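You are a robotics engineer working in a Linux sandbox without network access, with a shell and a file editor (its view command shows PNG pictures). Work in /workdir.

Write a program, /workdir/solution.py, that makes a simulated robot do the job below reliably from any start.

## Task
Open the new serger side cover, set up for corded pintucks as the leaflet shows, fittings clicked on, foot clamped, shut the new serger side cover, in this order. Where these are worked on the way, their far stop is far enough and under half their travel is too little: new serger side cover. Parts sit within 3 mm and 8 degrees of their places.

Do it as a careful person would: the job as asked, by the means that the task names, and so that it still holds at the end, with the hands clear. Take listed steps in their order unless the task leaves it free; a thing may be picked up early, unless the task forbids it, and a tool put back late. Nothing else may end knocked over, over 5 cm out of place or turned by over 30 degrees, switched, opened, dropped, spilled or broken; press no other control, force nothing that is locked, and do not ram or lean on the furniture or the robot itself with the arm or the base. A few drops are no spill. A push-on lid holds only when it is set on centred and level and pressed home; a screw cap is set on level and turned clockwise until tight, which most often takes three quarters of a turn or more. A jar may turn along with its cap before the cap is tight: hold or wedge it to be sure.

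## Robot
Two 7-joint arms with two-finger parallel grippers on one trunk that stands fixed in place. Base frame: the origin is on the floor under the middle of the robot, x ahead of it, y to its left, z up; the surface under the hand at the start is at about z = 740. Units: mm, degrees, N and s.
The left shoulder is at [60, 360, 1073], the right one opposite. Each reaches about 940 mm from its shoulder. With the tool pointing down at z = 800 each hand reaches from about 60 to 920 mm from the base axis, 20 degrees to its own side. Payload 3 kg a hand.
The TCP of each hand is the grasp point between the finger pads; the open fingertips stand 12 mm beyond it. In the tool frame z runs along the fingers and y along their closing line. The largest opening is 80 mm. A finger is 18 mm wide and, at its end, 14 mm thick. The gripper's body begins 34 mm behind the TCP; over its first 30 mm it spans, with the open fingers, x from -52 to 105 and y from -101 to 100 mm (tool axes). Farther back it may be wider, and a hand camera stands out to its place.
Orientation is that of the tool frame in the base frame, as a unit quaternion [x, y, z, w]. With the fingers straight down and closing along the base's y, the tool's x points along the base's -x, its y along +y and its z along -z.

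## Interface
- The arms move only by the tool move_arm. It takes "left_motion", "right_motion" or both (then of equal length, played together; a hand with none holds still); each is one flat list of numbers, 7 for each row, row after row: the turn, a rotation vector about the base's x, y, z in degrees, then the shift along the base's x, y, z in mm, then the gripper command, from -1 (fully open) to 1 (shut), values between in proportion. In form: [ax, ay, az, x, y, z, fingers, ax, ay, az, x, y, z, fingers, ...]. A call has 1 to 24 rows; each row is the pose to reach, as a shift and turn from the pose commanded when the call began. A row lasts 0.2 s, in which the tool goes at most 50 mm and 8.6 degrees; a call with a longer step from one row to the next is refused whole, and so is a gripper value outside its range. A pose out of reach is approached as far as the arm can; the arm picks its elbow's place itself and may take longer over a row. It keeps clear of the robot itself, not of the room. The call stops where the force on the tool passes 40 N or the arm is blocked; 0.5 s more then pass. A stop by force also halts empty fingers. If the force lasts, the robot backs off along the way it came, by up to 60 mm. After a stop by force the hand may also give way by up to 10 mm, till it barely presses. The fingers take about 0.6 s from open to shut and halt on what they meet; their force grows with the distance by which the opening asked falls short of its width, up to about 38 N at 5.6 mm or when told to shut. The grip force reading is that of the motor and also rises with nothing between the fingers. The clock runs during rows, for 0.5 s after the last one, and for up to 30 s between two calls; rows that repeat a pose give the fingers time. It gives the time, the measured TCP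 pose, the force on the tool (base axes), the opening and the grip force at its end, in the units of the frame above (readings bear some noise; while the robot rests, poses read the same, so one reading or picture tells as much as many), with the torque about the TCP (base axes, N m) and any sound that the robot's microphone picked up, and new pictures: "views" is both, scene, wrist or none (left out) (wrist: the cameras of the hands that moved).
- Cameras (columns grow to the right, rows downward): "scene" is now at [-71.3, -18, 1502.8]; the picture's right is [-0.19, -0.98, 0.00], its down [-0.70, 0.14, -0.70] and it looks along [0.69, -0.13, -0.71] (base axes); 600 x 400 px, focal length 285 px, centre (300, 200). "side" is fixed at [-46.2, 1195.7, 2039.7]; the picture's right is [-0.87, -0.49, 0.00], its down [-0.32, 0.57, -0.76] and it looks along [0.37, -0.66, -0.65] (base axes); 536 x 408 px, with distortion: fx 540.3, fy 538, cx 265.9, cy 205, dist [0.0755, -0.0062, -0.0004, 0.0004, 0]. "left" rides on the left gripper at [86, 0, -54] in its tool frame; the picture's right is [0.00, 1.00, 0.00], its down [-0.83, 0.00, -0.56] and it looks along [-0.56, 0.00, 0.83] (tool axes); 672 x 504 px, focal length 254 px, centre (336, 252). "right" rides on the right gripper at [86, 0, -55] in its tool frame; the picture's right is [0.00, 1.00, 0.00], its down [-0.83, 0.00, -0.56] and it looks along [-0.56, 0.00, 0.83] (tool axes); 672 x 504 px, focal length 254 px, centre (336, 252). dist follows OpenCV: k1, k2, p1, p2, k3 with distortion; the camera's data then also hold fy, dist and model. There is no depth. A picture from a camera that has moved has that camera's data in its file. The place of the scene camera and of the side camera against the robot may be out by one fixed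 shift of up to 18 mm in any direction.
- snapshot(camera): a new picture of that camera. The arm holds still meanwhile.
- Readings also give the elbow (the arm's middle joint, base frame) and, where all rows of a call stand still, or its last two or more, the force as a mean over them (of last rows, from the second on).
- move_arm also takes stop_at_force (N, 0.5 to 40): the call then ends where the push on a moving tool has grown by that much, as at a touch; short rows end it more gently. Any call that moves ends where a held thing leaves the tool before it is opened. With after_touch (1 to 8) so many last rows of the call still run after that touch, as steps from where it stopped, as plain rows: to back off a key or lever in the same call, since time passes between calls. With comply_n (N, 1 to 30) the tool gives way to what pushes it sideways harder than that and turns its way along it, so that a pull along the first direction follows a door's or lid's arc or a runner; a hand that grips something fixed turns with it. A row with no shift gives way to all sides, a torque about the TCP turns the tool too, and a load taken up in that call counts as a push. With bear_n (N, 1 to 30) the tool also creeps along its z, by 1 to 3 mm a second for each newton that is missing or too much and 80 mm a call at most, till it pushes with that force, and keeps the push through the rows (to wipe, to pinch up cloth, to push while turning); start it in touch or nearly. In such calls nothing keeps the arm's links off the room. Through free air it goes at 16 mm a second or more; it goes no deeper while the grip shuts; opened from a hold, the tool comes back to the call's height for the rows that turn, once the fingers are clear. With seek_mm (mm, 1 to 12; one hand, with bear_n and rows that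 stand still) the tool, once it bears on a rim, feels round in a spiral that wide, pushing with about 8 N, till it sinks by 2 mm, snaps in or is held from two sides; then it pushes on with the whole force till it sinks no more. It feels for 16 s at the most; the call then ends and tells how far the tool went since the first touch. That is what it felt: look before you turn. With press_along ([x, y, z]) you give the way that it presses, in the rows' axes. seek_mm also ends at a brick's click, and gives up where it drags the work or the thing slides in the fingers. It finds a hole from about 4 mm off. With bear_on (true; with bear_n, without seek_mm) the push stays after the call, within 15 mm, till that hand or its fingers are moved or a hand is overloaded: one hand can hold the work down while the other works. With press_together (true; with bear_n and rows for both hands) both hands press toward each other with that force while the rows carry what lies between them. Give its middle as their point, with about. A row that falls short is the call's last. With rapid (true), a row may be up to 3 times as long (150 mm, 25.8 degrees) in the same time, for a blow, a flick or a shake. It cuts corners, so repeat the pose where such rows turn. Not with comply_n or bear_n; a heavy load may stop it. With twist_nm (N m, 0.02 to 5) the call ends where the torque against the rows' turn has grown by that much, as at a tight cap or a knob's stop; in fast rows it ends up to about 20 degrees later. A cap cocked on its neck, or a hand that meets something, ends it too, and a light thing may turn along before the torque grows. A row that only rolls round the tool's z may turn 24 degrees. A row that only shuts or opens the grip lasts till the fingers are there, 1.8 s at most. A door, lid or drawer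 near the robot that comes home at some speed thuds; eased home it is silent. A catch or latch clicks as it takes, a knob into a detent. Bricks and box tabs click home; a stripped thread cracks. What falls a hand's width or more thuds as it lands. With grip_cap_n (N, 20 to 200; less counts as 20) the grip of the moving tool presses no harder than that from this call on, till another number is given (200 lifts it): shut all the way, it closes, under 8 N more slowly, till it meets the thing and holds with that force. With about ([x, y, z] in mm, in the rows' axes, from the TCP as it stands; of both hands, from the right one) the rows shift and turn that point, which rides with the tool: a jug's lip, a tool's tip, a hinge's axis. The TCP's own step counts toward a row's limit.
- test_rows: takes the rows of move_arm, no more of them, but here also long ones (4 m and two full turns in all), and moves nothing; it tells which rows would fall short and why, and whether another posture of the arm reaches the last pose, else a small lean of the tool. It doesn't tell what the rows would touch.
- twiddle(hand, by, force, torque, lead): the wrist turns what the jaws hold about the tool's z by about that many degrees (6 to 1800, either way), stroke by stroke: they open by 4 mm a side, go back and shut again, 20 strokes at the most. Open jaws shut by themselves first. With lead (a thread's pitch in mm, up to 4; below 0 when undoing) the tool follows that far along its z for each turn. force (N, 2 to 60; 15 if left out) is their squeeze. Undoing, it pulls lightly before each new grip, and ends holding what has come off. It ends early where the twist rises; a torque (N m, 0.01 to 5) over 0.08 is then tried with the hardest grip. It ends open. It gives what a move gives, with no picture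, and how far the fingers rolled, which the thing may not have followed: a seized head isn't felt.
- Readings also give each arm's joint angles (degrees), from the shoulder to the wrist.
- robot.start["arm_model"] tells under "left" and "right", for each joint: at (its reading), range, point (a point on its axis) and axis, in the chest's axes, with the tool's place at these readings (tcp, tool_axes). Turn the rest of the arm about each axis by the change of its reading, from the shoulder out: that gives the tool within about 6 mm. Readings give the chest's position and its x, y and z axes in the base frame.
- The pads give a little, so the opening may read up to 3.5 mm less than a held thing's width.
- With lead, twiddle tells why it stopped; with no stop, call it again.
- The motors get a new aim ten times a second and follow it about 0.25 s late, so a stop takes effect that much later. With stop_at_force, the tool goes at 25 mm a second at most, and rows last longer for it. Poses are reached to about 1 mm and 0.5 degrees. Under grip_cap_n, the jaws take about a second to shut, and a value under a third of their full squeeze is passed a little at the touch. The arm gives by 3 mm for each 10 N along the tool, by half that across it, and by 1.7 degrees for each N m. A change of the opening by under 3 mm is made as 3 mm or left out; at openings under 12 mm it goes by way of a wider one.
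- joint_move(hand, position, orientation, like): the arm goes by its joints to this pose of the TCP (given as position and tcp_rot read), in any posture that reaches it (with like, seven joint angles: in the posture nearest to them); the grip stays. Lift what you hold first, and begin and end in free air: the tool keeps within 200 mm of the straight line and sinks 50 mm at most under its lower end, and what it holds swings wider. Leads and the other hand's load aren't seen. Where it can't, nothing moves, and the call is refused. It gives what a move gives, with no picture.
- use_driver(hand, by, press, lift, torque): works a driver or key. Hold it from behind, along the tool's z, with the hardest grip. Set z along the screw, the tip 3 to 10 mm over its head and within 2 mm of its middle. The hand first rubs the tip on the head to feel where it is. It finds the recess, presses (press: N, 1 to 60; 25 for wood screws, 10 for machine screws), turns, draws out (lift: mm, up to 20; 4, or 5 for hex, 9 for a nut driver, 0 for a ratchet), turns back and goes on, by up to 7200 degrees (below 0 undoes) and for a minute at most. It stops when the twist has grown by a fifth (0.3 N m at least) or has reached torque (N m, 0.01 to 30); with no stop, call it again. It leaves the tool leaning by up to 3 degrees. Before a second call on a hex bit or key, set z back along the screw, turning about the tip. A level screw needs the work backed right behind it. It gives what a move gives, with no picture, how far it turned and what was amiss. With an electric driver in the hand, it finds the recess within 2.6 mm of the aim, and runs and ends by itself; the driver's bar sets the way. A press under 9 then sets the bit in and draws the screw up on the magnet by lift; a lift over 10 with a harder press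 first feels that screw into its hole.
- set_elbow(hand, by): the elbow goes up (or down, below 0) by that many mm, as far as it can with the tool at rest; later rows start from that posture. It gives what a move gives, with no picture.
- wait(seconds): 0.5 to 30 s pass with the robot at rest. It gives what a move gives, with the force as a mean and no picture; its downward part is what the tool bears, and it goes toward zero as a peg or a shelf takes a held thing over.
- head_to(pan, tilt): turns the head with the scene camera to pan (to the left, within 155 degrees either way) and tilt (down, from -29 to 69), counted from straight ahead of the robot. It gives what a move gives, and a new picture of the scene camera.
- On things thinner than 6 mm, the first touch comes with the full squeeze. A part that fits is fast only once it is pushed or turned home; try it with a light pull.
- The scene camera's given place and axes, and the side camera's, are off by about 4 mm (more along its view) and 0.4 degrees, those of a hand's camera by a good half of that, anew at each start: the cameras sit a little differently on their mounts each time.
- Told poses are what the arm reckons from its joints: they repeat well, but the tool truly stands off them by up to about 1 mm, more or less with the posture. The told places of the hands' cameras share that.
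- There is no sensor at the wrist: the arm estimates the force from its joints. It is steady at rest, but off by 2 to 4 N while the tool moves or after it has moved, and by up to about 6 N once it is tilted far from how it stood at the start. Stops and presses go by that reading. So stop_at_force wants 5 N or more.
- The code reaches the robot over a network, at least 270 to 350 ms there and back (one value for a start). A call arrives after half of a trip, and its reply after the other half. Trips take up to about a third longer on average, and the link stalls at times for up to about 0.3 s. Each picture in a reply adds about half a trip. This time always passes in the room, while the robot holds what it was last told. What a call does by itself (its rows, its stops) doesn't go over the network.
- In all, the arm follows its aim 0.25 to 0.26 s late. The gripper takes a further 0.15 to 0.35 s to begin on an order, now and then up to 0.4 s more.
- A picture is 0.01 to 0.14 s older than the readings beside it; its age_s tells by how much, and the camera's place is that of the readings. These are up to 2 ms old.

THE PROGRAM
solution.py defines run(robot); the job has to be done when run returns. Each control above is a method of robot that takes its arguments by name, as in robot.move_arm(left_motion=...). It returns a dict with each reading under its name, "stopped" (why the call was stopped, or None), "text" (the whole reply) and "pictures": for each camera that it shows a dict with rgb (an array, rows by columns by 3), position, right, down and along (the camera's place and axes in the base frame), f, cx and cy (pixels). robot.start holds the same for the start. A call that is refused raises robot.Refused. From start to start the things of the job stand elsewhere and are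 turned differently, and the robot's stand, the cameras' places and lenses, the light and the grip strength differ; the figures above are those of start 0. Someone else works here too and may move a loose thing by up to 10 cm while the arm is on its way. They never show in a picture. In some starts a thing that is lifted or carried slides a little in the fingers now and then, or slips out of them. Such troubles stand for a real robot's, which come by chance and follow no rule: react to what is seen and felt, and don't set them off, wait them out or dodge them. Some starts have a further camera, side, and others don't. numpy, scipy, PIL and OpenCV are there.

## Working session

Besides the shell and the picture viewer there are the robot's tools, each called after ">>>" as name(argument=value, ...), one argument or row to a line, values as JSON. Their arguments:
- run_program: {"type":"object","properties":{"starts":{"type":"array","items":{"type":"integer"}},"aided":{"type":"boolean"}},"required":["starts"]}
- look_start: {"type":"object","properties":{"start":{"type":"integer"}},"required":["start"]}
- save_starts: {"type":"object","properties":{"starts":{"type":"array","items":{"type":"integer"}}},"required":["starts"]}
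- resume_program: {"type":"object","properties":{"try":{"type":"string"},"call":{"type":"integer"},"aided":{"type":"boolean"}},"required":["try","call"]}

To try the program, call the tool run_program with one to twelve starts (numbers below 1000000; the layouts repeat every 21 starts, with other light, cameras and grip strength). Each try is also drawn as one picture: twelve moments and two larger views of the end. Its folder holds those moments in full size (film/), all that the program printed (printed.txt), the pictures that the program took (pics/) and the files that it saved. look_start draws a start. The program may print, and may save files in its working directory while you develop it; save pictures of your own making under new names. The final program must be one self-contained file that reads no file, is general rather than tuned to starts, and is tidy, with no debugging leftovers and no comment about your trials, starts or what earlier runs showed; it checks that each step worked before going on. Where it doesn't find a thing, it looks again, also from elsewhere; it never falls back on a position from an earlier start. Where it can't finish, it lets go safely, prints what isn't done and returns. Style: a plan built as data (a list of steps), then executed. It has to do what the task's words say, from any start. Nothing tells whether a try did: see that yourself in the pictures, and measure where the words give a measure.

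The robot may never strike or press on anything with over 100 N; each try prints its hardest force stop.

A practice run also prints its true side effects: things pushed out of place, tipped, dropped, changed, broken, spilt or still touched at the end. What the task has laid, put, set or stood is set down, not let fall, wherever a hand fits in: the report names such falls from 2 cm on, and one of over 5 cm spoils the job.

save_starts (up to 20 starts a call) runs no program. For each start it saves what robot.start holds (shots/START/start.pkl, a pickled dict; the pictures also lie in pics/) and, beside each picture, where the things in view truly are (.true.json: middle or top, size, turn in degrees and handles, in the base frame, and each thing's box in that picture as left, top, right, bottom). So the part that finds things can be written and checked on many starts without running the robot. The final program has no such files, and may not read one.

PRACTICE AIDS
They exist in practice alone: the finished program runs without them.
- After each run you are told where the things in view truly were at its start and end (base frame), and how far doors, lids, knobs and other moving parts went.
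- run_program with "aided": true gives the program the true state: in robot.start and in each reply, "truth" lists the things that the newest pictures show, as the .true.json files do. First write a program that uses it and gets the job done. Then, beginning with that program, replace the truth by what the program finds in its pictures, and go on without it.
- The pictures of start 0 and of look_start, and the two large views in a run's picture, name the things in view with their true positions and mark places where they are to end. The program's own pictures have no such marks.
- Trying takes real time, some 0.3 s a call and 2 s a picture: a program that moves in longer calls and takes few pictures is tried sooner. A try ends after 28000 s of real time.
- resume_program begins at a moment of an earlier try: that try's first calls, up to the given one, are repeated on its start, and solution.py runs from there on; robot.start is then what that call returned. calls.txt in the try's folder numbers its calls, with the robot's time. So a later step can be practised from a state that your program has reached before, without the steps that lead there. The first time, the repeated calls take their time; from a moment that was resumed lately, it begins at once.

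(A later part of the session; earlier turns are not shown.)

```bash
cd /workdir; cat > /tmp/sum.py <<'E'
import json,glob,pickle
for s in range(21):
    th={}
    allt=[]
    for f in sorted(glob.glob(f'shots/{s}/pics/*.true.json')):
        for t in json.load(open(f))['things']:
            k=(t['name'],tuple(t['centre']))
            if k not in th: th[k]=t
    d=pickle.load(open(f'shots/{s}/start.pkl','rb'))
    print('==',s,d['left_position'],d['right_position'],d['chest position'],d['head pan, tilt'],{c:(p['rgb'].shape[:2],p['f']) for c,p in d['pictures'].items()})
    for k,t in sorted(th.items()):
        print('   ',t['name'],t['centre'],t.get('size',''),t.get('yaw',''),t.get('axis',''),t.get('pivot',''),t.get('now',''),t.get('handles',''))
E
python3 /tmp/sum.py
```

```text
== 0 [541.8, 183.6, 1224.9] [549.1, -337.6, 1184.0] [0.1, 0.1, 1073.1] [-11.0, 45.4] {'scene': ((400, 600), 284.6), 'right': ((504, 672), 253.8), 'left': ((504, 672), 253.8), 'side': ((408, 536), 540.3)}
    cone holder [547.0, -521.0, 762.0] [50.0, 50.0, 44.0] -95.0    
    cone holder [587.0, -406.0, 762.0] [50.0, 50.0, 44.0] -95.0    
    cone holder [605.0, -250.0, 762.0] [50.0, 50.0, 44.0] -110.0    
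    cord reel [394.0, -301.0, 758.0] [42.0, 42.0, 36.0] -106.0    
    corded tuck foot [593.0, 250.0, 764.0] [19.0, 42.0, 8.0] -81.0    
    new serger hem selector [571.0, -182.0, 964.0]   [0.0, 0.0, 1.0]  -0.0 [[570.0, -182.0, 964.0]]
    new serger presser foot lever [491.0, 98.0, 912.0]   [0.34, -0.94, 0.0] [506.0, 104.0, 912.0] 0.0 [[484.0, 96.0, 911.0]]
    new serger side cover [479.0, 31.0, 809.0]   [-0.94, -0.34, 0.0] [518.0, 70.0, 758.0] -0.0 [[487.0, 66.0, 841.0]]
    new serger speed slider [526.0, -50.0, 959.0]   [0.34, -0.94, 0.0]  0.0 [[525.0, -50.0, 959.0]]
    new serger stitch length dial [622.0, -233.0, 962.0]   [-0.34, 0.94, 0.0] [618.0, -222.0, 962.0] 90.0 [[623.0, -237.0, 962.0]]
    pintuck guide [605.0, 200.0, 763.0] [30.0, 12.0, 15.0] -81.0    
    reel cap [512.0, -310.0, 746.0] [34.0, 34.0, 12.0] -103.0    
    serger cone [663.0, -399.0, 796.0] [55.0, 55.0, 112.0] -106.0    
    serger cone [675.0, -543.0, 796.0] [55.0, 55.0, 112.0] -88.0    
    serger cone [760.0, -444.0, 796.0] [55.0, 55.0, 112.0] -95.0    
    thread bar [830.0, -279.0, 840.0] [260.0, 27.0, 176.0] -177.0    
== 1 [524.7, 175.5, 1231.5] [511.6, -254.6, 1237.0] [0.1, 0.0, 1072.9] [-7.6, 43.4] {'scene': ((400, 600), 295.8), 'right': ((504, 672), 253.8), 'left': ((504, 672), 253.8), 'side': ((408, 536), 540.3)}
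    cone holder [505.0, -313.0, 762.0] [50.0, 50.0, 44.0] -121.0    
    cone holder [514.0, -512.0, 762.0] [50.0, 50.0, 44.0] -77.0    
    cone holder [658.0, -373.0, 762.0] [50.0, 50.0, 44.0] -93.0    
    cord reel [395.0, -276.0, 758.0] [42.0, 42.0, 36.0] -111.0    
    corded tuck foot [540.0, 351.0, 764.0] [19.0, 42.0, 8.0] -122.0    
    new serger hem selector [571.0, -182.0, 964.0]   [0.0, 0.0, 1.0]  -0.0 [[570.0, -182.0, 964.0]]
    new serger presser foot lever [491.0, 98.0, 912.0]   [0.34, -0.94, 0.0] [506.0, 104.0, 912.0] 0.0 [[484.0, 96.0, 911.0]]
    new serger side cover [479.0, 31.0, 809.0]   [-0.94, -0.34, 0.0] [518.0, 70.0, 758.0] -0.0 [[487.0, 66.0, 841.0]]
    new serger speed slider [526.0, -50.0, 959.0]   [0.34, -0.94, 0.0]  0.0 [[525.0, -50.0, 959.0]]
    new serger stitch length dial [622.0, -233.0, 962.0]   [-0.34, 0.94, 0.0] [618.0, -222.0, 962.0] 90.0 [[623.0, -237.0, 962.0]]
    pintuck guide [517.0, 305.0, 763.0] [30.0, 12.0, 15.0] -122.0    
    reel cap [590.0, -345.0, 746.0] [34.0, 34.0, 12.0] -56.0    
    serger cone [545.0, -224.0, 796.0] [55.0, 55.0, 112.0] -102.0    
    serger cone [746.0, -524.0, 796.0] [55.0, 55.0, 112.0] -126.0    
    serger cone [785.0, -312.0, 796.0] [55.0, 55.0, 112.0] -88.0    
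    thread bar [972.0, -294.0, 840.0] [260.0, 27.0, 176.0] -154.0    
== 2 [516.0, 197.2, 1242.7] [440.0, -283.4, 1268.7] [0.1, -0.0, 1072.9] [-9.3, 43.3] {'scene': ((400, 600), 243.4), 'right': ((504, 672), 253.8), 'left': ((504, 672), 253.8), 'side': ((408, 536), 465.5)}
    cone holder [558.0, -476.0, 762.0] [50.0, 50.0, 44.0] -114.0    
    cone holder [631.0, -380.0, 762.0] [50.0, 50.0, 44.0] -81.0    
    cone holder [636.0, -295.0, 762.0] [50.0, 50.0, 44.0] -71.0    
    cord reel [535.0, -242.0, 758.0] [42.0, 42.0, 36.0] -83.0    
    corded tuck foot [741.0, 295.0, 764.0] [19.0, 42.0, 8.0] -105.0    
    new serger hem selector [621.0, -132.0, 964.0]   [0.0, 0.0, 1.0]  -0.0 [[620.0, -132.0, 964.0]]
    new serger presser bar [600.0, 57.0, 898.0]   [0.0, 0.0, -1.0]  0.0 
    new serger presser foot lever [541.0, 148.0, 912.0]   [0.34, -0.94, 0.0] [556.0, 154.0, 912.0] 0.0 [[534.0, 146.0, 911.0]]
    new serger side cover [529.0, 81.0, 809.0]   [-0.94, -0.34, 0.0] [568.0, 120.0, 758.0] -0.0 [[537.0, 116.0, 841.0]]
    new serger speed slider [576.0, 0.0, 959.0]   [0.34, -0.94, 0.0]  0.0 [[575.0, 0.0, 959.0]]
    pintuck guide [732.0, 244.0, 763.0] [30.0, 12.0, 15.0] -105.0    
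    reel cap [440.0, -235.0, 746.0] [34.0, 34.0, 12.0] -88.0    
    serger cone [708.0, -381.0, 796.0] [55.0, 55.0, 112.0] -90.0    
    serger cone [715.0, -494.0, 796.0] [55.0, 55.0, 112.0] -101.0    
    serger cone [822.0, -224.0, 796.0] [55.0, 55.0, 112.0] -102.0    
    thread bar [927.0, -356.0, 840.0] [260.0, 27.0, 176.0] -154.0    
== 3 [596.2, 259.2, 1181.4] [606.3, -251.5, 1233.5] [0.0, -0.0, 1073.3] [-10.6, 46.5] {'scene': ((400, 600), 302.8), 'right': ((504, 672), 253.8), 'left': ((504, 672), 253.8), 'side': ((408, 536), 384.6)}
    cone holder [445.0, -494.0, 762.0] [50.0, 50.0, 44.0] -65.0    
    cone holder [499.0, -298.0, 762.0] [50.0, 50.0, 44.0] -96.0    
    cone holder [561.0, -380.0, 762.0] [50.0, 50.0, 44.0] -75.0    
    cord reel [509.0, -195.0, 758.0] [42.0, 42.0, 36.0] -55.0    
    corded tuck foot [478.0, 272.0, 764.0] [19.0, 42.0, 8.0] -122.0    
    new serger hem selector [521.0, -132.0, 964.0]   [0.0, 0.0, 1.0]  -0.0 [[520.0, -132.0, 964.0]]
    new serger presser bar [500.0, 57.0, 898.0]   [0.0, 0.0, -1.0]  0.0 
    new serger presser foot lever [441.0, 148.0, 912.0]   [0.34, -0.94, 0.0] [455.0, 154.0, 912.0] 0.0 [[434.0, 146.0, 911.0]]
    new serger side cover [429.0, 81.0, 809.0]   [-0.94, -0.34, 0.0] [468.0, 120.0, 758.0] -0.0 [[437.0, 116.0, 841.0]]
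    new serger stitch length dial [572.0, -183.0, 962.0]   [-0.34, 0.94, 0.0] [568.0, -172.0, 962.0] 90.0 [[573.0, -187.0, 962.0]]
    pintuck guide [455.0, 227.0, 763.0] [30.0, 12.0, 15.0] -122.0    
    reel cap [459.0, -369.0, 746.0] [34.0, 34.0, 12.0] -85.0    
    serger cone [618.0, -256.0, 796.0] [55.0, 55.0, 112.0] -93.0    
    serger cone [642.0, -386.0, 796.0] [55.0, 55.0, 112.0] -89.0    
    serger cone [734.0, -401.0, 796.0] [55.0, 55.0, 112.0] -70.0    
    thread bar [840.0, -259.0, 840.0] [260.0, 27.0, 176.0] -148.0    
== 4 [664.0, 193.1, 1204.8] [510.4, -328.9, 1239.9] [-0.1, 0.1, 1072.9] [-13.7, 45.5] {'scene': ((400, 600), 301.7), 'right': ((504, 672), 253.8), 'left': ((504, 672), 253.8), 'side': ((408, 536), 540.3)}
    cone holder [458.0, -605.0, 762.0] [50.0, 50.0, 44.0] -65.0    
    cone holder [579.0, -306.0, 762.0] [50.0, 50.0, 44.0] -68.0    
    cone holder [641.0, -494.0, 762.0] [50.0, 50.0, 44.0] -71.0    
    cord reel [504.0, -295.0, 758.0] [42.0, 42.0, 36.0] -66.0    
    corded tuck foot [474.0, 287.0, 764.0] [19.0, 42.0, 8.0] -111.0    
    new serger hem selector [521.0, -232.0, 964.0]   [0.0, 0.0, 1.0]  -0.0 [[520.0, -232.0, 964.0]]
    new serger presser foot lever [441.0, 48.0, 912.0]   [0.34, -0.94, 0.0] [456.0, 54.0, 912.0] 0.0 [[434.0, 46.0, 911.0]]
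    new serger side cover [429.0, -19.0, 809.0]   [-0.94, -0.34, 0.0] [468.0, 20.0, 758.0] -0.0 [[437.0, 16.0, 841.0]]
    new serger speed slider [476.0, -100.0, 959.0]   [0.34, -0.94, 0.0]  0.0 [[475.0, -100.0, 959.0]]
    new serger stitch length dial [572.0, -283.0, 962.0]   [-0.34, 0.94, 0.0] [568.0, -272.0, 962.0] 90.0 [[573.0, -287.0, 962.0]]
    pintuck guide [460.0, 238.0, 763.0] [30.0, 12.0, 15.0] -111.0    
    reel cap [559.0, -494.0, 746.0] [34.0, 34.0, 12.0] -76.0    
    serger cone [606.0, -391.0, 796.0] [55.0, 55.0, 112.0] -86.0    
    serger cone [669.0, -582.0, 796.0] [55.0, 55.0, 112.0] -117.0    
    serger cone [712.0, -397.0, 796.0] [55.0, 55.0, 112.0] -72.0    
    thread bar [918.0, -308.0, 840.0] [260.0, 27.0, 176.0] -175.0    
== 5 [622.6, 283.8, 1255.0] [589.3, -230.4, 1194.5] [-0.1, 0.4, 1072.9] [-8.3, 47.6] {'scene': ((400, 600), 255.9), 'right': ((504, 672), 253.8), 'left': ((504, 672), 253.8), 'side': ((408, 536), 505.5)}
    cone holder [490.0, -259.0, 762.0] [50.0, 50.0, 44.0] -75.0    
    cone holder [521.0, -478.0, 762.0] [50.0, 50.0, 44.0] -120.0    
    cone holder [524.0, -376.0, 762.0] [50.0, 50.0, 44.0] -92.0    
    cord reel [456.0, -187.0, 758.0] [42.0, 42.0, 36.0] -77.0    
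    corded tuck foot [602.0, 377.0, 764.0] [19.0, 42.0, 8.0] -55.0    
    new serger hem selector [521.0, -132.0, 964.0]   [0.0, 0.0, 1.0]  -0.0 [[520.0, -132.0, 964.0]]
    new serger side cover [429.0, 81.0, 809.0]   [-0.94, -0.34, 0.0] [468.0, 120.0, 758.0] -0.0 [[437.0, 116.0, 841.0]]
    new serger speed slider [476.0, 0.0, 959.0]   [0.34, -0.94, 0.0]  0.0 [[475.0, 0.0, 959.0]]
    new serger stitch length dial [572.0, -183.0, 962.0]   [-0.34, 0.94, 0.0] [568.0, -172.0, 962.0] 90.0 [[573.0, -187.0, 962.0]]
    new serger threading door [524.0, -131.0, 850.0]   [0.34, -0.94, 0.0] [524.0, -134.0, 756.0] -0.0 [[532.0, -174.0, 885.0]]
    pintuck guide [634.0, 337.0, 763.0] [30.0, 12.0, 15.0] -55.0    
    reel cap [458.0, -394.0, 746.0] [34.0, 34.0, 12.0] -96.0    
    serger cone [605.0, -491.0, 796.0] [55.0, 55.0, 112.0] -94.0    
    serger cone [611.0, -374.0, 796.0] [55.0, 55.0, 112.0] -92.0    
    serger cone [613.0, -271.0, 796.0] [55.0, 55.0, 112.0] -67.0    
    thread bar [786.0, -402.0, 840.0] [260.0, 27.0, 176.0] 151.0    
== 6 [556.8, 71.1, 1234.3] [450.1, -391.6, 1188.2] [-0.1, 0.1, 1073.1] [-17.8, 44.0] {'scene': ((400, 600), 269.8), 'right': ((504, 672), 253.8), 'left': ((504, 672), 253.8), 'side': ((408, 536), 440.1)}
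    cone holder [528.0, -418.0, 762.0] [50.0, 50.0, 44.0] -112.0    
    cone holder [589.0, -511.0, 762.0] [50.0, 50.0, 44.0] -108.0    
    cone holder [594.0, -627.0, 762.0] [50.0, 50.0, 44.0] -73.0    
    cord reel [530.0, -295.0, 758.0] [42.0, 42.0, 36.0] -109.0    
    corded tuck foot [497.0, 116.0, 764.0] [19.0, 42.0, 8.0] -94.0    
    new serger hem selector [571.0, -282.0, 964.0]   [0.0, 0.0, 1.0]  -0.0 [[570.0, -282.0, 964.0]]
    new serger presser foot lever [491.0, -2.0, 912.0]   [0.34, -0.94, 0.0] [506.0, 4.0, 912.0] 0.0 [[484.0, -4.0, 911.0]]
    new serger side cover [479.0, -69.0, 809.0]   [-0.94, -0.34, 0.0] [518.0, -30.0, 758.0] -0.0 [[487.0, -34.0, 841.0]]
    new serger speed slider [526.0, -150.0, 959.0]   [0.34, -0.94, 0.0]  0.0 [[525.0, -150.0, 959.0]]
    new serger stitch length dial [622.0, -333.0, 962.0]   [-0.34, 0.94, 0.0] [618.0, -322.0, 962.0] 90.0 [[623.0, -337.0, 962.0]]
    pintuck guide [497.0, 65.0, 763.0] [30.0, 12.0, 15.0] -94.0    
    reel cap [610.0, -435.0, 746.0] [34.0, 34.0, 12.0] -91.0    
    serger cone [670.0, -542.0, 796.0] [55.0, 55.0, 112.0] -94.0    
    serger cone [693.0, -384.0, 796.0] [55.0, 55.0, 112.0] -57.0    
    serger cone [795.0, -598.0, 796.0] [55.0, 55.0, 112.0] -97.0    
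    thread bar [850.0, -486.0, 840.0] [260.0, 27.0, 176.0] 165.0    
== 7 [585.7, 137.8, 1250.1] [544.6, -309.6, 1247.9] [-0.0, -0.1, 1073.1] [0.7, 51.5] {'scene': ((400, 600), 299.3), 'right': ((504, 672), 253.8), 'left': ((504, 672), 253.8), 'side': ((408, 536), 540.3)}
    cone holder [582.0, -512.0, 762.0] [50.0, 50.0, 44.0] -110.0    
    cone holder [591.0, -374.0, 762.0] [50.0, 50.0, 44.0] -62.0    
    cone holder [676.0, -360.0, 762.0] [50.0, 50.0, 44.0] -59.0    
    cord reel [482.0, -341.0, 758.0] [42.0, 42.0, 36.0] -79.0    
    corded tuck foot [566.0, 386.0, 764.0] [19.0, 42.0, 8.0] -89.0    
    new serger hem selector [571.0, -182.0, 964.0]   [0.0, 0.0, 1.0]  -0.0 [[570.0, -182.0, 964.0]]
    new serger presser foot lever [491.0, 98.0, 912.0]   [0.34, -0.94, 0.0] [506.0, 104.0, 912.0] 0.0 [[484.0, 96.0, 911.0]]
    new serger side cover [479.0, 31.0, 809.0]   [-0.94, -0.34, 0.0] [518.0, 70.0, 758.0] -0.0 [[487.0, 66.0, 841.0]]
    new serger speed slider [526.0, -50.0, 959.0]   [0.34, -0.94, 0.0]  0.0 [[525.0, -50.0, 959.0]]
    new serger stitch length dial [622.0, -233.0, 962.0]   [-0.34, 0.94, 0.0] [618.0, -222.0, 962.0] 90.0 [[623.0, -237.0, 962.0]]
    pintuck guide [571.0, 335.0, 763.0] [30.0, 12.0, 15.0] -89.0    
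    reel cap [401.0, -334.0, 746.0] [34.0, 34.0, 12.0] -79.0    
    serger cone [563.0, -252.0, 796.0] [55.0, 55.0, 112.0] -120.0    
    serger cone [670.0, -514.0, 796.0] [55.0, 55.0, 112.0] -119.0    
    serger cone [790.0, -412.0, 796.0] [55.0, 55.0, 112.0] -62.0    
    thread bar [854.0, -284.0, 840.0] [260.0, 27.0, 176.0] 176.0    
== 8 [518.8, 190.4, 1212.1] [458.7, -157.8, 1287.4] [-0.0, -0.2, 1073.2] [-5.6, 45.1] {'scene': ((400, 600), 301.0), 'right': ((504, 672), 253.8), 'left': ((504, 672), 253.8), 'side': ((408, 536), 540.3)}
    cone holder [483.0, -253.0, 762.0] [50.0, 50.0, 44.0] -81.0    
    cone holder [574.0, -490.0, 762.0] [50.0, 50.0, 44.0] -100.0    
    cone holder [582.0, -369.0, 762.0] [50.0, 50.0, 44.0] -78.0    
    cord reel [483.0, -172.0, 758.0] [42.0, 42.0, 36.0] -74.0    
    corded tuck foot [547.0, 354.0, 764.0] [19.0, 42.0, 8.0] -54.0    
    new serger hem selector [521.0, -132.0, 964.0]   [0.0, 0.0, 1.0]  -0.0 [[520.0, -132.0, 964.0]]
    new serger presser foot lever [441.0, 148.0, 912.0]   [0.34, -0.94, 0.0] [456.0, 154.0, 912.0] 0.0 [[434.0, 146.0, 911.0]]
    new serger side cover [429.0, 81.0, 809.0]   [-0.94, -0.34, 0.0] [468.0, 120.0, 758.0] -0.0 [[437.0, 116.0, 841.0]]
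    new serger speed slider [476.0, 0.0, 959.0]   [0.34, -0.94, 0.0]  0.0 [[475.0, 0.0, 959.0]]
    new serger stitch length dial [572.0, -183.0, 962.0]   [-0.34, 0.94, 0.0] [568.0, -172.0, 962.0] 90.0 [[573.0, -187.0, 962.0]]
    pintuck guide [580.0, 315.0, 763.0] [30.0, 12.0, 15.0] -54.0    
    reel cap [340.0, -354.0, 746.0] [34.0, 34.0, 12.0] -93.0    
    serger cone [618.0, -278.0, 796.0] [55.0, 55.0, 112.0] -65.0    
    serger cone [683.0, -437.0, 796.0] [55.0, 55.0, 112.0] -125.0    
    serger cone [715.0, -273.0, 796.0] [55.0, 55.0, 112.0] -107.0    
    thread bar [934.0, -252.0, 840.0] [260.0, 27.0, 176.0] -154.0    
== 9 [605.3, 244.4, 1193.2] [568.7, -232.1, 1280.0] [0.2, -0.0, 1073.1] [-4.8, 44.5] {'scene': ((400, 600), 260.4), 'right': ((504, 672), 253.8), 'left': ((504, 672), 253.8), 'side': ((408, 536), 374.7)}
    cone holder [542.0, -441.0, 762.0] [50.0, 50.0, 44.0] -68.0    
    cone holder [575.0, -318.0, 762.0] [50.0, 50.0, 44.0] -74.0    
    cone holder [612.0, -165.0, 762.0] [50.0, 50.0, 44.0] -122.0    
    cord reel [514.0, -173.0, 758.0] [42.0, 42.0, 36.0] -119.0    
    corded tuck foot [604.0, 420.0, 764.0] [19.0, 42.0, 8.0] -90.0    
    new serger presser bar [550.0, 107.0, 898.0]   [0.0, 0.0, -1.0]  0.0 
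    new serger presser foot lever [491.0, 198.0, 912.0]   [0.34, -0.94, 0.0] [505.0, 204.0, 912.0] 0.0 [[484.0, 196.0, 911.0]]
    new serger side cover [479.0, 131.0, 809.0]   [-0.94, -0.34, 0.0] [518.0, 170.0, 758.0] -0.0 [[487.0, 166.0, 841.0]]
    new serger speed slider [526.0, 50.0, 959.0]   [0.34, -0.94, 0.0]  0.0 [[525.0, 50.0, 959.0]]
    new serger stitch length dial [622.0, -133.0, 962.0]   [-0.34, 0.94, 0.0] [618.0, -122.0, 962.0] 90.0 [[623.0, -137.0, 962.0]]
    pintuck guide [609.0, 369.0, 763.0] [30.0, 12.0, 15.0] -90.0    
    reel cap [515.0, -240.0, 746.0] [34.0, 34.0, 12.0] -102.0    
    serger cone [661.0, -354.0, 796.0] [55.0, 55.0, 112.0] -104.0    
< truncated lines 168-190 >
..., -548.0, 762.0] [50.0, 50.0, 44.0] -66.0    
    cone holder [618.0, -379.0, 762.0] [50.0, 50.0, 44.0] -79.0    
    cord reel [511.0, -353.0, 758.0] [42.0, 42.0, 36.0] -100.0    
    corded tuck foot [601.0, 252.0, 764.0] [19.0, 42.0, 8.0] -53.0    
    new serger hem selector [571.0, -182.0, 964.0]   [0.0, 0.0, 1.0]  -0.0 [[570.0, -182.0, 964.0]]
    new serger presser foot lever [491.0, 98.0, 912.0]   [0.34, -0.94, 0.0] [506.0, 104.0, 912.0] 0.0 [[484.0, 96.0, 911.0]]
    new serger side cover [479.0, 31.0, 809.0]   [-0.94, -0.34, 0.0] [518.0, 70.0, 758.0] -0.0 [[487.0, 66.0, 841.0]]
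    new serger speed slider [526.0, -50.0, 959.0]   [0.34, -0.94, 0.0]  0.0 [[525.0, -50.0, 959.0]]
    new serger stitch length dial [622.0, -233.0, 962.0]   [-0.34, 0.94, 0.0] [618.0, -222.0, 962.0] 90.0 [[623.0, -237.0, 962.0]]
    pintuck guide [635.0, 214.0, 763.0] [30.0, 12.0, 15.0] -53.0    
    reel cap [398.0, -408.0, 746.0] [34.0, 34.0, 12.0] -88.0    
    serger cone [699.0, -516.0, 796.0] [55.0, 55.0, 112.0] -82.0    
    serger cone [705.0, -327.0, 796.0] [55.0, 55.0, 112.0] -110.0    
    serger cone [739.0, -422.0, 796.0] [55.0, 55.0, 112.0] -102.0    
    thread bar [920.0, -310.0, 840.0] [260.0, 27.0, 176.0] -180.0    
== 12 [483.6, 36.5, 1288.5] [576.0, -395.1, 1278.5] [0.1, -0.0, 1073.0] [-14.3, 46.8] {'scene': ((400, 600), 283.9), 'right': ((504, 672), 253.8), 'left': ((504, 672), 253.8), 'side': ((408, 536), 540.3)}
    cone holder [461.0, -368.0, 762.0] [50.0, 50.0, 44.0] -116.0    
    cone holder [531.0, -463.0, 762.0] [50.0, 50.0, 44.0] -82.0    
    cone holder [621.0, -494.0, 762.0] [50.0, 50.0, 44.0] -116.0    
    cord reel [466.0, -256.0, 758.0] [42.0, 42.0, 36.0] -67.0    
    corded tuck foot [525.0, 162.0, 764.0] [19.0, 42.0, 8.0] -118.0    
    new serger hem selector [521.0, -232.0, 964.0]   [0.0, 0.0, 1.0]  -0.0 [[520.0, -232.0, 964.0]]
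    new serger presser foot lever [441.0, 48.0, 912.0]   [0.34, -0.94, 0.0] [456.0, 54.0, 912.0] 0.0 [[434.0, 46.0, 911.0]]
    new serger side cover [429.0, -19.0, 809.0]   [-0.94, -0.34, 0.0] [468.0, 20.0, 758.0] -0.0 [[437.0, 16.0, 841.0]]
    new serger speed slider [476.0, -100.0, 959.0]   [0.34, -0.94, 0.0]  0.0 [[475.0, -100.0, 959.0]]
    new serger stitch length dial [572.0, -283.0, 962.0]   [-0.34, 0.94, 0.0] [568.0, -272.0, 962.0] 90.0 [[573.0, -287.0, 962.0]]
    pintuck guide [505.0, 115.0, 763.0] [30.0, 12.0, 15.0] -118.0    
    reel cap [447.0, -441.0, 746.0] [34.0, 34.0, 12.0] -67.0    
    serger cone [617.0, -362.0, 796.0] [55.0, 55.0, 112.0] -103.0    
    serger cone [653.0, -603.0, 796.0] [55.0, 55.0, 112.0] -91.0    
    serger cone [716.0, -449.0, 796.0] [55.0, 55.0, 112.0] -79.0    
    thread bar [800.0, -325.0, 840.0] [260.0, 27.0, 176.0] -159.0    
== 13 [608.7, 311.7, 1243.8] [538.2, -156.2, 1254.5] [0.2, -0.0, 1073.1] [-1.8, 40.8] {'scene': ((400, 600), 261.5), 'right': ((504, 672), 253.8), 'left': ((504, 672), 253.8), 'side': ((408, 536), 431.9)}
    cone holder [643.0, -440.0, 762.0] [50.0, 50.0, 44.0] -65.0    
    cone holder [664.0, -247.0, 762.0] [50.0, 50.0, 44.0] -81.0    
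    cone holder [758.0, -230.0, 762.0] [50.0, 50.0, 44.0] -108.0    
    cord reel [583.0, -250.0, 758.0] [42.0, 42.0, 36.0] -100.0    
    corded tuck foot [728.0, 442.0, 764.0] [19.0, 42.0, 8.0] -117.0    
    new serger hem selector [671.0, -82.0, 964.0]   [0.0, 0.0, 1.0]  -0.0 [[670.0, -82.0, 964.0]]
    new serger presser foot lever [591.0, 198.0, 912.0]   [0.34, -0.94, 0.0] [606.0, 204.0, 912.0] 0.0 [[584.0, 196.0, 911.0]]
    new serger side cover [579.0, 131.0, 809.0]   [-0.94, -0.34, 0.0] [618.0, 170.0, 758.0] -0.0 [[587.0, 166.0, 841.0]]
    new serger speed slider [626.0, 50.0, 959.0]   [0.34, -0.94, 0.0]  0.0 [[625.0, 50.0, 959.0]]
    new serger stitch length dial [722.0, -133.0, 962.0]   [-0.34, 0.94, 0.0] [718.0, -122.0, 962.0] 90.0 [[723.0, -137.0, 962.0]]
    pintuck guide [708.0, 395.0, 763.0] [30.0, 12.0, 15.0] -117.0    
    reel cap [696.0, -326.0, 746.0] [34.0, 34.0, 12.0] -85.0    
    serger cone [662.0, -155.0, 796.0] [55.0, 55.0, 112.0] -109.0    
    serger cone [773.0, -318.0, 796.0] [55.0, 55.0, 112.0] -92.0    
    serger cone [783.0, -460.0, 796.0] [55.0, 55.0, 112.0] -92.0    
    thread bar [949.0, -327.0, 840.0] [260.0, 27.0, 176.0] -159.0    
== 14 [628.2, 291.6, 1203.3] [615.0, -263.9, 1240.7] [-0.2, 0.0, 1072.9] [-5.0, 44.0] {'scene': ((400, 600), 245.3), 'right': ((504, 672), 253.8), 'left': ((504, 672), 253.8), 'side': ((408, 536), 361.9)}
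    cone holder [554.0, -395.0, 762.0] [50.0, 50.0, 44.0] -93.0    
    cone holder [569.0, -318.0, 762.0] [50.0, 50.0, 44.0] -97.0    
    cone holder [652.0, -219.0, 762.0] [50.0, 50.0, 44.0] -115.0    
    cord reel [403.0, -207.0, 758.0] [42.0, 42.0, 36.0] -93.0    
    corded tuck foot [504.0, 335.0, 764.0] [19.0, 42.0, 8.0] -58.0    
    new serger hem selector [571.0, -82.0, 964.0]   [0.0, 0.0, 1.0]  -0.0 [[570.0, -82.0, 964.0]]
    new serger presser foot lever [491.0, 198.0, 912.0]   [0.34, -0.94, 0.0] [505.0, 204.0, 912.0] 0.0 [[484.0, 196.0, 911.0]]
    new serger side cover [479.0, 131.0, 809.0]   [-0.94, -0.34, 0.0] [518.0, 170.0, 758.0] -0.0 [[487.0, 166.0, 841.0]]
    new serger speed slider [526.0, 50.0, 959.0]   [0.34, -0.94, 0.0]  0.0 [[525.0, 50.0, 959.0]]
    new serger stitch length dial [622.0, -133.0, 962.0]   [-0.34, 0.94, 0.0] [618.0, -122.0, 962.0] 90.0 [[623.0, -137.0, 962.0]]
    pintuck guide [535.0, 294.0, 763.0] [30.0, 12.0, 15.0] -58.0    
    reel cap [508.0, -225.0, 746.0] [34.0, 34.0, 12.0] -88.0    
    serger cone [536.0, -124.0, 796.0] [55.0, 55.0, 112.0] -79.0    
    serger cone [672.0, -326.0, 796.0] [55.0, 55.0, 112.0] -91.0    
    serger cone [764.0, -317.0, 796.0] [55.0, 55.0, 112.0] -73.0    
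    thread bar [928.0, -217.0, 840.0] [260.0, 27.0, 176.0] -177.0    
== 15 [591.3, 253.0, 1260.3] [575.7, -181.8, 1281.6] [0.0, 0.0, 1073.0] [0.4, 44.0] {'scene': ((400, 600), 264.6), 'right': ((504, 672), 253.8), 'left': ((504, 672), 253.8), 'side': ((408, 536), 540.3)}
    cone holder [515.0, -247.0, 762.0] [50.0, 50.0, 44.0] -95.0    
    cone holder [581.0, -333.0, 762.0] [50.0, 50.0, 44.0] -115.0    
    cone holder [598.0, -236.0, 762.0] [50.0, 50.0, 44.0] -74.0    
    cord reel [575.0, -167.0, 758.0] [42.0, 42.0, 36.0] -83.0    
    corded tuck foot [617.0, 370.0, 764.0] [19.0, 42.0, 8.0] -73.0    
    new serger hem selector [571.0, -82.0, 964.0]   [0.0, 0.0, 1.0]  -0.0 [[570.0, -82.0, 964.0]]
    new serger presser foot lever [491.0, 198.0, 912.0]   [0.34, -0.94, 0.0] [505.0, 204.0, 912.0] 0.0 [[484.0, 196.0, 911.0]]
    new serger side cover [479.0, 131.0, 809.0]   [-0.94, -0.34, 0.0] [518.0, 170.0, 758.0] -0.0 [[487.0, 166.0, 841.0]]
    new serger speed slider [526.0, 50.0, 959.0]   [0.34, -0.94, 0.0]  0.0 [[525.0, 50.0, 959.0]]
    new serger stitch length dial [622.0, -133.0, 962.0]   [-0.34, 0.94, 0.0] [618.0, -122.0, 962.0] 90.0 [[623.0, -137.0, 962.0]]
    pintuck guide [636.0, 322.0, 763.0] [30.0, 12.0, 15.0] -73.0    
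    reel cap [501.0, -182.0, 746.0] [34.0, 34.0, 12.0] -102.0    
    serger cone [676.0, -415.0, 796.0] [55.0, 55.0, 112.0] -101.0    
    serger cone [735.0, -204.0, 796.0] [55.0, 55.0, 112.0] -80.0    
    serger cone [766.0, -323.0, 796.0] [55.0, 55.0, 112.0] -113.0    
    thread bar [968.0, -207.0, 840.0] [260.0, 27.0, 176.0] 150.0    
== 16 [518.8, 194.0, 1226.9] [521.3, -284.9, 1209.7] [0.0, 0.0, 1073.1] [-11.8, 46.6] {'scene': ((400, 600), 264.8), 'right': ((504, 672), 253.8), 'left': ((504, 672), 253.8), 'side': ((408, 536), 441.7)}
    cone holder [457.0, -294.0, 762.0] [50.0, 50.0, 44.0] -116.0    
    cone holder [496.0, -467.0, 762.0] [50.0, 50.0, 44.0] -83.0    
    cone holder [544.0, -376.0, 762.0] [50.0, 50.0, 44.0] -85.0    
    cord reel [481.0, -178.0, 758.0] [42.0, 42.0, 36.0] -111.0    
    corded tuck foot [563.0, 285.0, 764.0] [19.0, 42.0, 8.0] -112.0    
    new serger hem selector [521.0, -132.0, 964.0]   [0.0, 0.0, 1.0]  -0.0 [[520.0, -132.0, 964.0]]
    new serger presser foot lever [441.0, 148.0, 912.0]   [0.34, -0.94, 0.0] [456.0, 154.0, 912.0] 0.0 [[434.0, 146.0, 911.0]]
    new serger side cover [429.0, 81.0, 809.0]   [-0.94, -0.34, 0.0] [468.0, 120.0, 758.0] -0.0 [[437.0, 116.0, 841.0]]
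    new serger speed slider [476.0, 0.0, 959.0]   [0.34, -0.94, 0.0]  0.0 [[475.0, 0.0, 959.0]]
    new serger stitch length dial [572.0, -183.0, 962.0]   [-0.34, 0.94, 0.0] [568.0, -172.0, 962.0] 90.0 [[573.0, -187.0, 962.0]]
    pintuck guide [548.0, 236.0, 763.0] [30.0, 12.0, 15.0] -112.0    
    reel cap [351.0, -335.0, 746.0] [34.0, 34.0, 12.0] -88.0    
    serger cone [628.0, -276.0, 796.0] [55.0, 55.0, 112.0] -74.0    
    serger cone [658.0, -426.0, 796.0] [55.0, 55.0, 112.0] -72.0    
    serger cone [723.0, -334.0, 796.0] [55.0, 55.0, 112.0] -114.0    
    thread bar [913.0, -206.0, 840.0] [260.0, 27.0, 176.0] -153.0    
== 17 [606.8, 137.3, 1251.0] [526.6, -375.4, 1278.6] [0.1, 0.2, 1072.8] [-9.4, 40.3] {'scene': ((400, 600), 265.1), 'right': ((504, 672), 253.8), 'left': ((504, 672), 253.8), 'side': ((408, 536), 540.3)}
    cone holder [611.0, -591.0, 762.0] [50.0, 50.0, 44.0] -88.0    
    cone holder [613.0, -399.0, 762.0] [50.0, 50.0, 44.0] -114.0    
    cone holder [679.0, -530.0, 762.0] [50.0, 50.0, 44.0] -87.0    
    cord reel [498.0, -394.0, 758.0] [42.0, 42.0, 36.0] -87.0    
    corded tuck foot [701.0, 251.0, 764.0] [19.0, 42.0, 8.0] -83.0    
    new serger hem selector [671.0, -281.0, 964.0]   [0.0, 0.0, 1.0]  -0.0 [[670.0, -282.0, 964.0]]
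    new serger presser foot lever [591.0, -2.0, 912.0]   [0.34, -0.94, 0.0] [606.0, 4.0, 912.0] 0.0 [[584.0, -4.0, 911.0]]
    new serger side cover [579.0, -69.0, 809.0]   [-0.94, -0.34, 0.0] [618.0, -30.0, 758.0] -0.0 [[587.0, -34.0, 841.0]]
    new serger speed slider [626.0, -150.0, 959.0]   [0.34, -0.94, 0.0]  0.0 [[625.0, -150.0, 959.0]]
    new serger stitch length dial [722.0, -333.0, 962.0]   [-0.34, 0.94, 0.0] [718.0, -322.0, 962.0] 90.0 [[723.0, -337.0, 962.0]]
    pintuck guide [711.0, 201.0, 763.0] [30.0, 12.0, 15.0] -83.0    
    reel cap [700.0, -453.0, 746.0] [34.0, 34.0, 12.0] -96.0    
    serger cone [773.0, -397.0, 796.0] [55.0, 55.0, 112.0] -55.0    
    serger cone [779.0, -529.0, 796.0] [55.0, 55.0, 112.0] -83.0    
    serger cone [783.0, -636.0, 796.0] [55.0, 55.0, 112.0] -97.0    
    thread bar [974.0, -464.0, 840.0] [260.0, 27.0, 176.0] 172.0    
== 18 [557.0, 223.5, 1190.3] [497.0, -221.3, 1285.7] [-0.0, 0.0, 1072.9] [1.9, 44.0] {'scene': ((400, 600), 284.7), 'right': ((504, 672), 253.8), 'left': ((504, 672), 253.8), 'side': ((408, 536), 359.2)}
    cone holder [535.0, -429.0, 762.0] [50.0, 50.0, 44.0] -65.0    
    cone holder [575.0, -253.0, 762.0] [50.0, 50.0, 44.0] -87.0    
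    cone holder [656.0, -217.0, 762.0] [50.0, 50.0, 44.0] -125.0    
    cord reel [486.0, -204.0, 758.0] [42.0, 42.0, 36.0] -84.0    
    corded tuck foot [523.0, 464.0, 764.0] [19.0, 42.0, 8.0] -96.0    
    new serger needle bar [515.0, 94.0, 891.0]   [0.0, 0.0, -1.0]  -0.0 
    new serger presser bar [550.0, 107.0, 898.0]   [0.0, 0.0, -1.0]  0.0 
    new serger presser foot lever [491.0, 198.0, 912.0]   [0.34, -0.94, 0.0] [506.0, 204.0, 912.0] 0.0 [[484.0, 196.0, 911.0]]
    new serger side cover [479.0, 131.0, 809.0]   [-0.94, -0.34, 0.0] [518.0, 170.0, 758.0] -0.0 [[487.0, 166.0, 841.0]]
    new serger speed slider [526.0, 50.0, 959.0]   [0.34, -0.94, 0.0]  0.0 [[525.0, 50.0, 959.0]]
    pintuck guide [521.0, 412.0, 763.0] [30.0, 12.0, 15.0] -96.0    
    reel cap [487.0, -273.0, 746.0] [34.0, 34.0, 12.0] -83.0    
    serger cone [555.0, -127.0, 796.0] [55.0, 55.0, 112.0] -121.0    
    serger cone [694.0, -417.0, 796.0] [55.0, 55.0, 112.0] -92.0    
    serger cone [741.0, -335.0, 796.0] [55.0, 55.0, 112.0] -108.0    
    thread bar [904.0, -250.0, 840.0] [260.0, 27.0, 176.0] 180.0    
== 19 [480.9, 64.3, 1288.6] [423.1, -373.8, 1215.5] [0.0, -0.0, 1073.0] [-11.1, 49.4] {'scene': ((400, 600), 271.0), 'right': ((504, 672), 253.8), 'left': ((504, 672), 253.8), 'side': ((408, 536), 393.5)}
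    cone holder [403.0, -440.0, 762.0] [50.0, 50.0, 44.0] -90.0    
    cone holder [479.0, -613.0, 762.0] [50.0, 50.0, 44.0] -122.0    
    cone holder [553.0, -393.0, 762.0] [50.0, 50.0, 44.0] -117.0    
    cord reel [467.0, -357.0, 758.0] [42.0, 42.0, 36.0] -121.0    
    corded tuck foot [429.0, 231.0, 764.0] [19.0, 42.0, 8.0] -97.0    
    new serger hem selector [471.0, -282.0, 964.0]   [0.0, 0.0, 1.0]  -0.0 [[470.0, -282.0, 964.0]]
    new serger side cover [379.0, -69.0, 809.0]   [-0.94, -0.34, 0.0] [418.0, -30.0, 758.0] -0.0 [[387.0, -34.0, 841.0]]
    new serger speed slider [426.0, -150.0, 959.0]   [0.34, -0.94, 0.0]  0.0 [[425.0, -150.0, 959.0]]
    new serger stitch length dial [522.0, -333.0, 962.0]   [-0.34, 0.94, 0.0] [518.0, -322.0, 962.0] 90.0 [[523.0, -337.0, 962.0]]
    new serger threading door [474.0, -281.0, 850.0]   [0.34, -0.94, 0.0] [474.0, -284.0, 756.0] -0.0 [[482.0, -324.0, 885.0]]
    pintuck guide [426.0, 180.0, 763.0] [30.0, 12.0, 15.0] -97.0    
    reel cap [402.0, -542.0, 746.0] [34.0, 34.0, 12.0] -76.0    
    serger cone [559.0, -471.0, 796.0] [55.0, 55.0, 112.0] -92.0    
    serger cone [618.0, -623.0, 796.0] [55.0, 55.0, 112.0] -78.0    
    serger cone [646.0, -516.0, 796.0] [55.0, 55.0, 112.0] -99.0    
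    thread bar [751.0, -380.0, 840.0] [260.0, 27.0, 176.0] -162.0    
== 20 [603.9, 202.6, 1205.9] [514.1, -263.8, 1228.7] [-0.1, 0.1, 1073.0] [-4.3, 43.0] {'scene': ((400, 600), 262.2), 'right': ((504, 672), 253.8), 'left': ((504, 672), 253.8), 'side': ((408, 536), 463.5)}
    cone holder [528.0, -231.0, 762.0] [50.0, 50.0, 44.0] -94.0    
    cone holder [549.0, -336.0, 762.0] [50.0, 50.0, 44.0] -90.0    
    cone holder [673.0, -525.0, 762.0] [50.0, 50.0, 44.0] -52.0    
    cord reel [617.0, -251.0, 758.0] [42.0, 42.0, 36.0] -74.0    
    corded tuck foot [523.0, 235.0, 764.0] [19.0, 42.0, 8.0] -106.0    
    new serger hem selector [571.0, -182.0, 964.0]   [0.0, 0.0, 1.0]  -0.0 [[570.0, -182.0, 964.0]]
    new serger presser foot lever [491.0, 98.0, 912.0]   [0.34, -0.94, 0.0] [505.0, 104.0, 912.0] 0.0 [[484.0, 96.0, 911.0]]
    new serger side cover [479.0, 31.0, 809.0]   [-0.94, -0.34, 0.0] [518.0, 70.0, 758.0] -0.0 [[487.0, 66.0, 841.0]]
    new serger speed slider [526.0, -50.0, 959.0]   [0.34, -0.94, 0.0]  0.0 [[525.0, -50.0, 959.0]]
    new serger stitch length dial [622.0, -233.0, 962.0]   [-0.34, 0.94, 0.0] [618.0, -222.0, 962.0] 90.0 [[623.0, -237.0, 962.0]]
    pintuck guide [513.0, 185.0, 763.0] [30.0, 12.0, 15.0] -106.0    
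    reel cap [477.0, -313.0, 746.0] [34.0, 34.0, 12.0] -105.0    
    serger cone [668.0, -342.0, 796.0] [55.0, 55.0, 112.0] -113.0    
    serger cone [680.0, -429.0, 796.0] [55.0, 55.0, 112.0] -82.0    
    serger cone [781.0, -459.0, 796.0] [55.0, 55.0, 112.0] -82.0    
    thread bar [978.0, -323.0, 840.0] [260.0, 27.0, 176.0] 178.0    
```

```bash
cd /workdir; mkdir -p v; python3 -c "
from PIL import Image
ims=[Image.open(f'shots/{s}/pics/000_scene.png') for s in range(21)]
for k in range(0,21,6):
    W=Image.new('RGB',(1800,800))
    for i,im in enumerate(ims[k:k+6]): W.paste(im,((i%3)*600,(i//3)*400))
    W.save(f'v/scenes{k}.png')
"
```

```text
(no output)
```

View /workdir/v/scenes0.png

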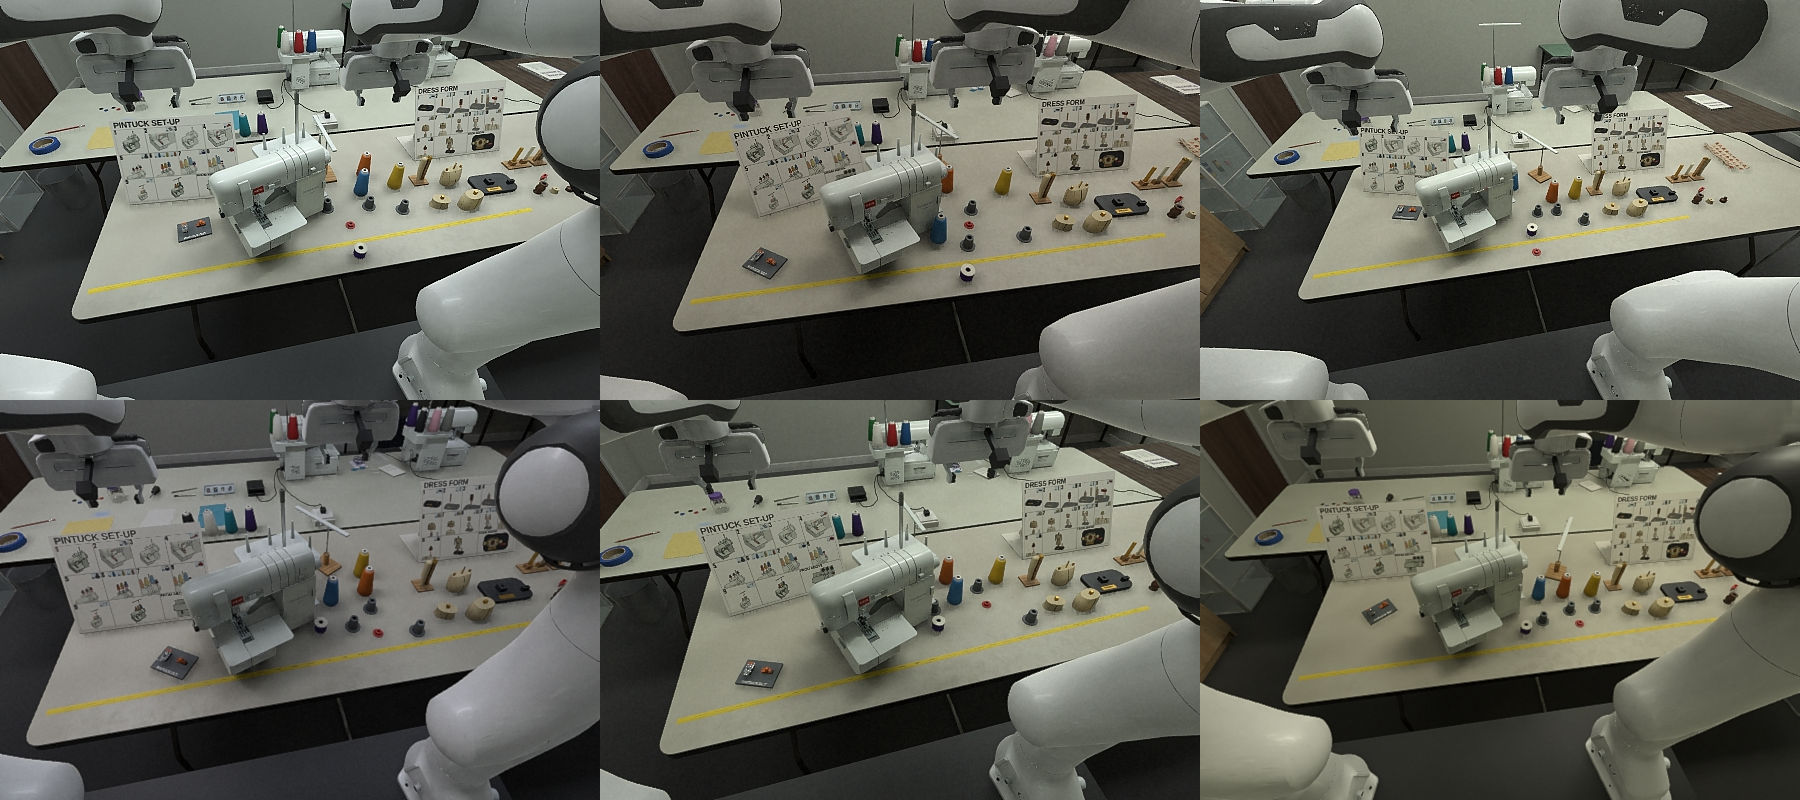

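```bash
cd /workdir; cat > geo.py <<'E'
import numpy as np, json, cv2, glob, pickle
from PIL import Image
from scipy.spatial.transform import Rotation as Rot
def loadcam(png):
    c=json.load(open(png[:-4]+'.json'))
    for k in ('position','right','down','along'): c[k]=np.array(c[k],float)
    c['rgb']=np.array(Image.open(png).convert('RGB'))
    return c
def ray(c,u,v):
    d=c['along']+c['right']*(u-c['cx'])/c['f']+c['down']*(v-c['cy'])/c['f']
    return d/np.linalg.norm(d)
def onz(c,u,v,z):
    d=ray(c,u,v); return c['position']+d*(z-c['position'][2])/d[2]
def proj(c,P):
    q=np.asarray(P,float)-c['position']
    z=q@c['along']
    return np.stack([c['cx']+c['f']*(q@c['right'])/z,c['cy']+c['f']*(q@c['down'])/z],-1)
def tri(obs):
    A=np.zeros((3,3));b=np.zeros(3)
    for c,u,v in obs:
        d=ray(c,u,v);M=np.eye(3)-np.outer(d,d);A+=M;b+=M@c['position']
    P=np.linalg.solve(A,b)
    return P,[np.round(proj(c,P)-(u,v),1) for c,u,v in obs]
E
python3 -c "
from geo import *
L=loadcam('shots/0/pics/000_left.png');S=loadcam('shots/0/pics/000_scene.png')
print(onz(L,278,223,740),onz(L,472,225,740))
print(onz(S,123,205,740))
print(tri([(L,470,368),(S,112,119)]))
print(tri([(L,263,362),(S,232,111)]))
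"
```

```text
[741.14044129  45.38938668 740.        ] [746.22873483 509.29097744 740.        ]
[766.21774372 486.6057899  740.        ]
(array([923.10592722, 447.1024107 , 998.71944366]), [array([1.3, 0.8]), array([0.8, 0.4])])
(array([909.71983123,  42.51849572, 994.58343492]), [array([-0.3,  0.7]), array([-0.1,  0.4])])
```

```bash
cd /workdir; cat > xlib.py <<'E'
import numpy as np, cv2, math
from scipy.spatial.transform import Rotation as Rot
def unit(v):
    v=np.asarray(v,float); return v/np.linalg.norm(v)
CAM_P=np.array([86.,0,-54.5])
CAM_R=np.array([[0,1,0],[-0.8268,0,-0.5625],[-0.5625,0,0.8268]]).T
def frame(z,x):
    z=unit(z); x=np.asarray(x,float); x=unit(x-z*(x@z)); return np.array([x,np.cross(z,x),z]).T
def cam_pose(eye,target,down):
    a=unit(np.asarray(target,float)-eye); d=np.asarray(down,float); d=unit(d-a*(d@a)); r=np.cross(d,a)
    R=np.array([r,d,a]).T@CAM_R.T
    R=Rot.from_matrix(R).as_matrix()
    return np.asarray(eye,float)-R@CAM_P,R
class Arm:
    def __init__(s,robot,side):
        s.robot=robot;s.side=side;s.take(robot.start);s.p=s.mp.copy();s.R=s.mR.copy()
        s.g=-1.0 if s.gap>78 else 1.0
    def take(s,r):
        s.r=r
        s.mp=np.array(r[s.side+'_position'],float);s.mR=Rot.from_quat(r[s.side+'_tcp_rot']).as_matrix()
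        s.gap=r[s.side+'_finger_gap'];s.F=np.array(r[s.side+'_contact_force']);s.q=r[s.side+'_joint angles']
    def rows(s,way,step=45,turn=8):
        out=[];p0,R0=s.p,s.R
        for p,R in way:
            p=np.asarray(p,float);w=Rot.from_matrix(R@R0.T).as_rotvec()
            n=max(1,math.ceil(np.linalg.norm(p-p0)/step),math.ceil(np.degrees(np.linalg.norm(w))/turn))
            out+=[(p0+(p-p0)*k/n,Rot.from_rotvec(w*k/n).as_matrix()@R0) for k in range(1,n+1)]
            p0,R0=p,R
        return out
    def flat(s,rows):
        f=[]
        for p,R in rows: f+=list(np.degrees(Rot.from_matrix(R@s.R.T).as_rotvec()))+list(p-s.p)+[s.g]
        return [float(x) for x in f]
    def go(s,way,step=45,turn=8,views=None,hold=0,**kw):
        rows=s.rows(way,step,turn);rows+=[rows[-1]]*hold
        while rows:
            part,rows=rows[:24],rows[24:]
            a={s.side+'_motion':s.flat(part)}
            if views and not rows:a['views']=views
            r=s.robot.move_arm(**a,**kw);s.take(r)
            if r['stopped']:
                print('STOP',r['stopped']);s.p,s.R=s.mp.copy(),s.mR.copy();return r
            s.p,s.R=part[-1]
        e=np.linalg.norm(s.mp-s.p)
        if e>2: print('off by',np.round(s.mp-s.p,1),s.q)
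        return r
    def to(s,p,R=None,**kw): return s.go([(p,s.R if R is None else R)],**kw)
    def by(s,d,**kw): return s.go([(s.p+np.asarray(d,float),s.R)],**kw)
    def grip(s,gap,n=4,**kw):
        s.g=float(np.clip(1-gap/40,-1,1)); return s.go([(s.p,s.R)],hold=n-1,**kw)
    def look(s,eye,target,down,**kw):
        p,R=cam_pose(np.array(eye,float),target,down); return s.to(p,R,views='wrist',hold=2,**kw)
E
cat > e1.py <<'E'
def run(robot):
    L=Arm(robot,'left')
    up=unit([170,0,257]);n=np.array([-up[2],0,up[0]]);o=np.array([743,0,740.])
    for y,h,d in [(260,170,280),(380,230,150),(260,230,150),(140,230,170),(160,140,190),(260,130,150),(380,130,150),(380,70,150),(260,70,150)]:
        t=o+up*h+[0,y,0]
        r=L.look(t+n*d,t,up)
        print(r['text'])
E
cat xlib.py e1.py > solution.py
```

```text
(no output)
```

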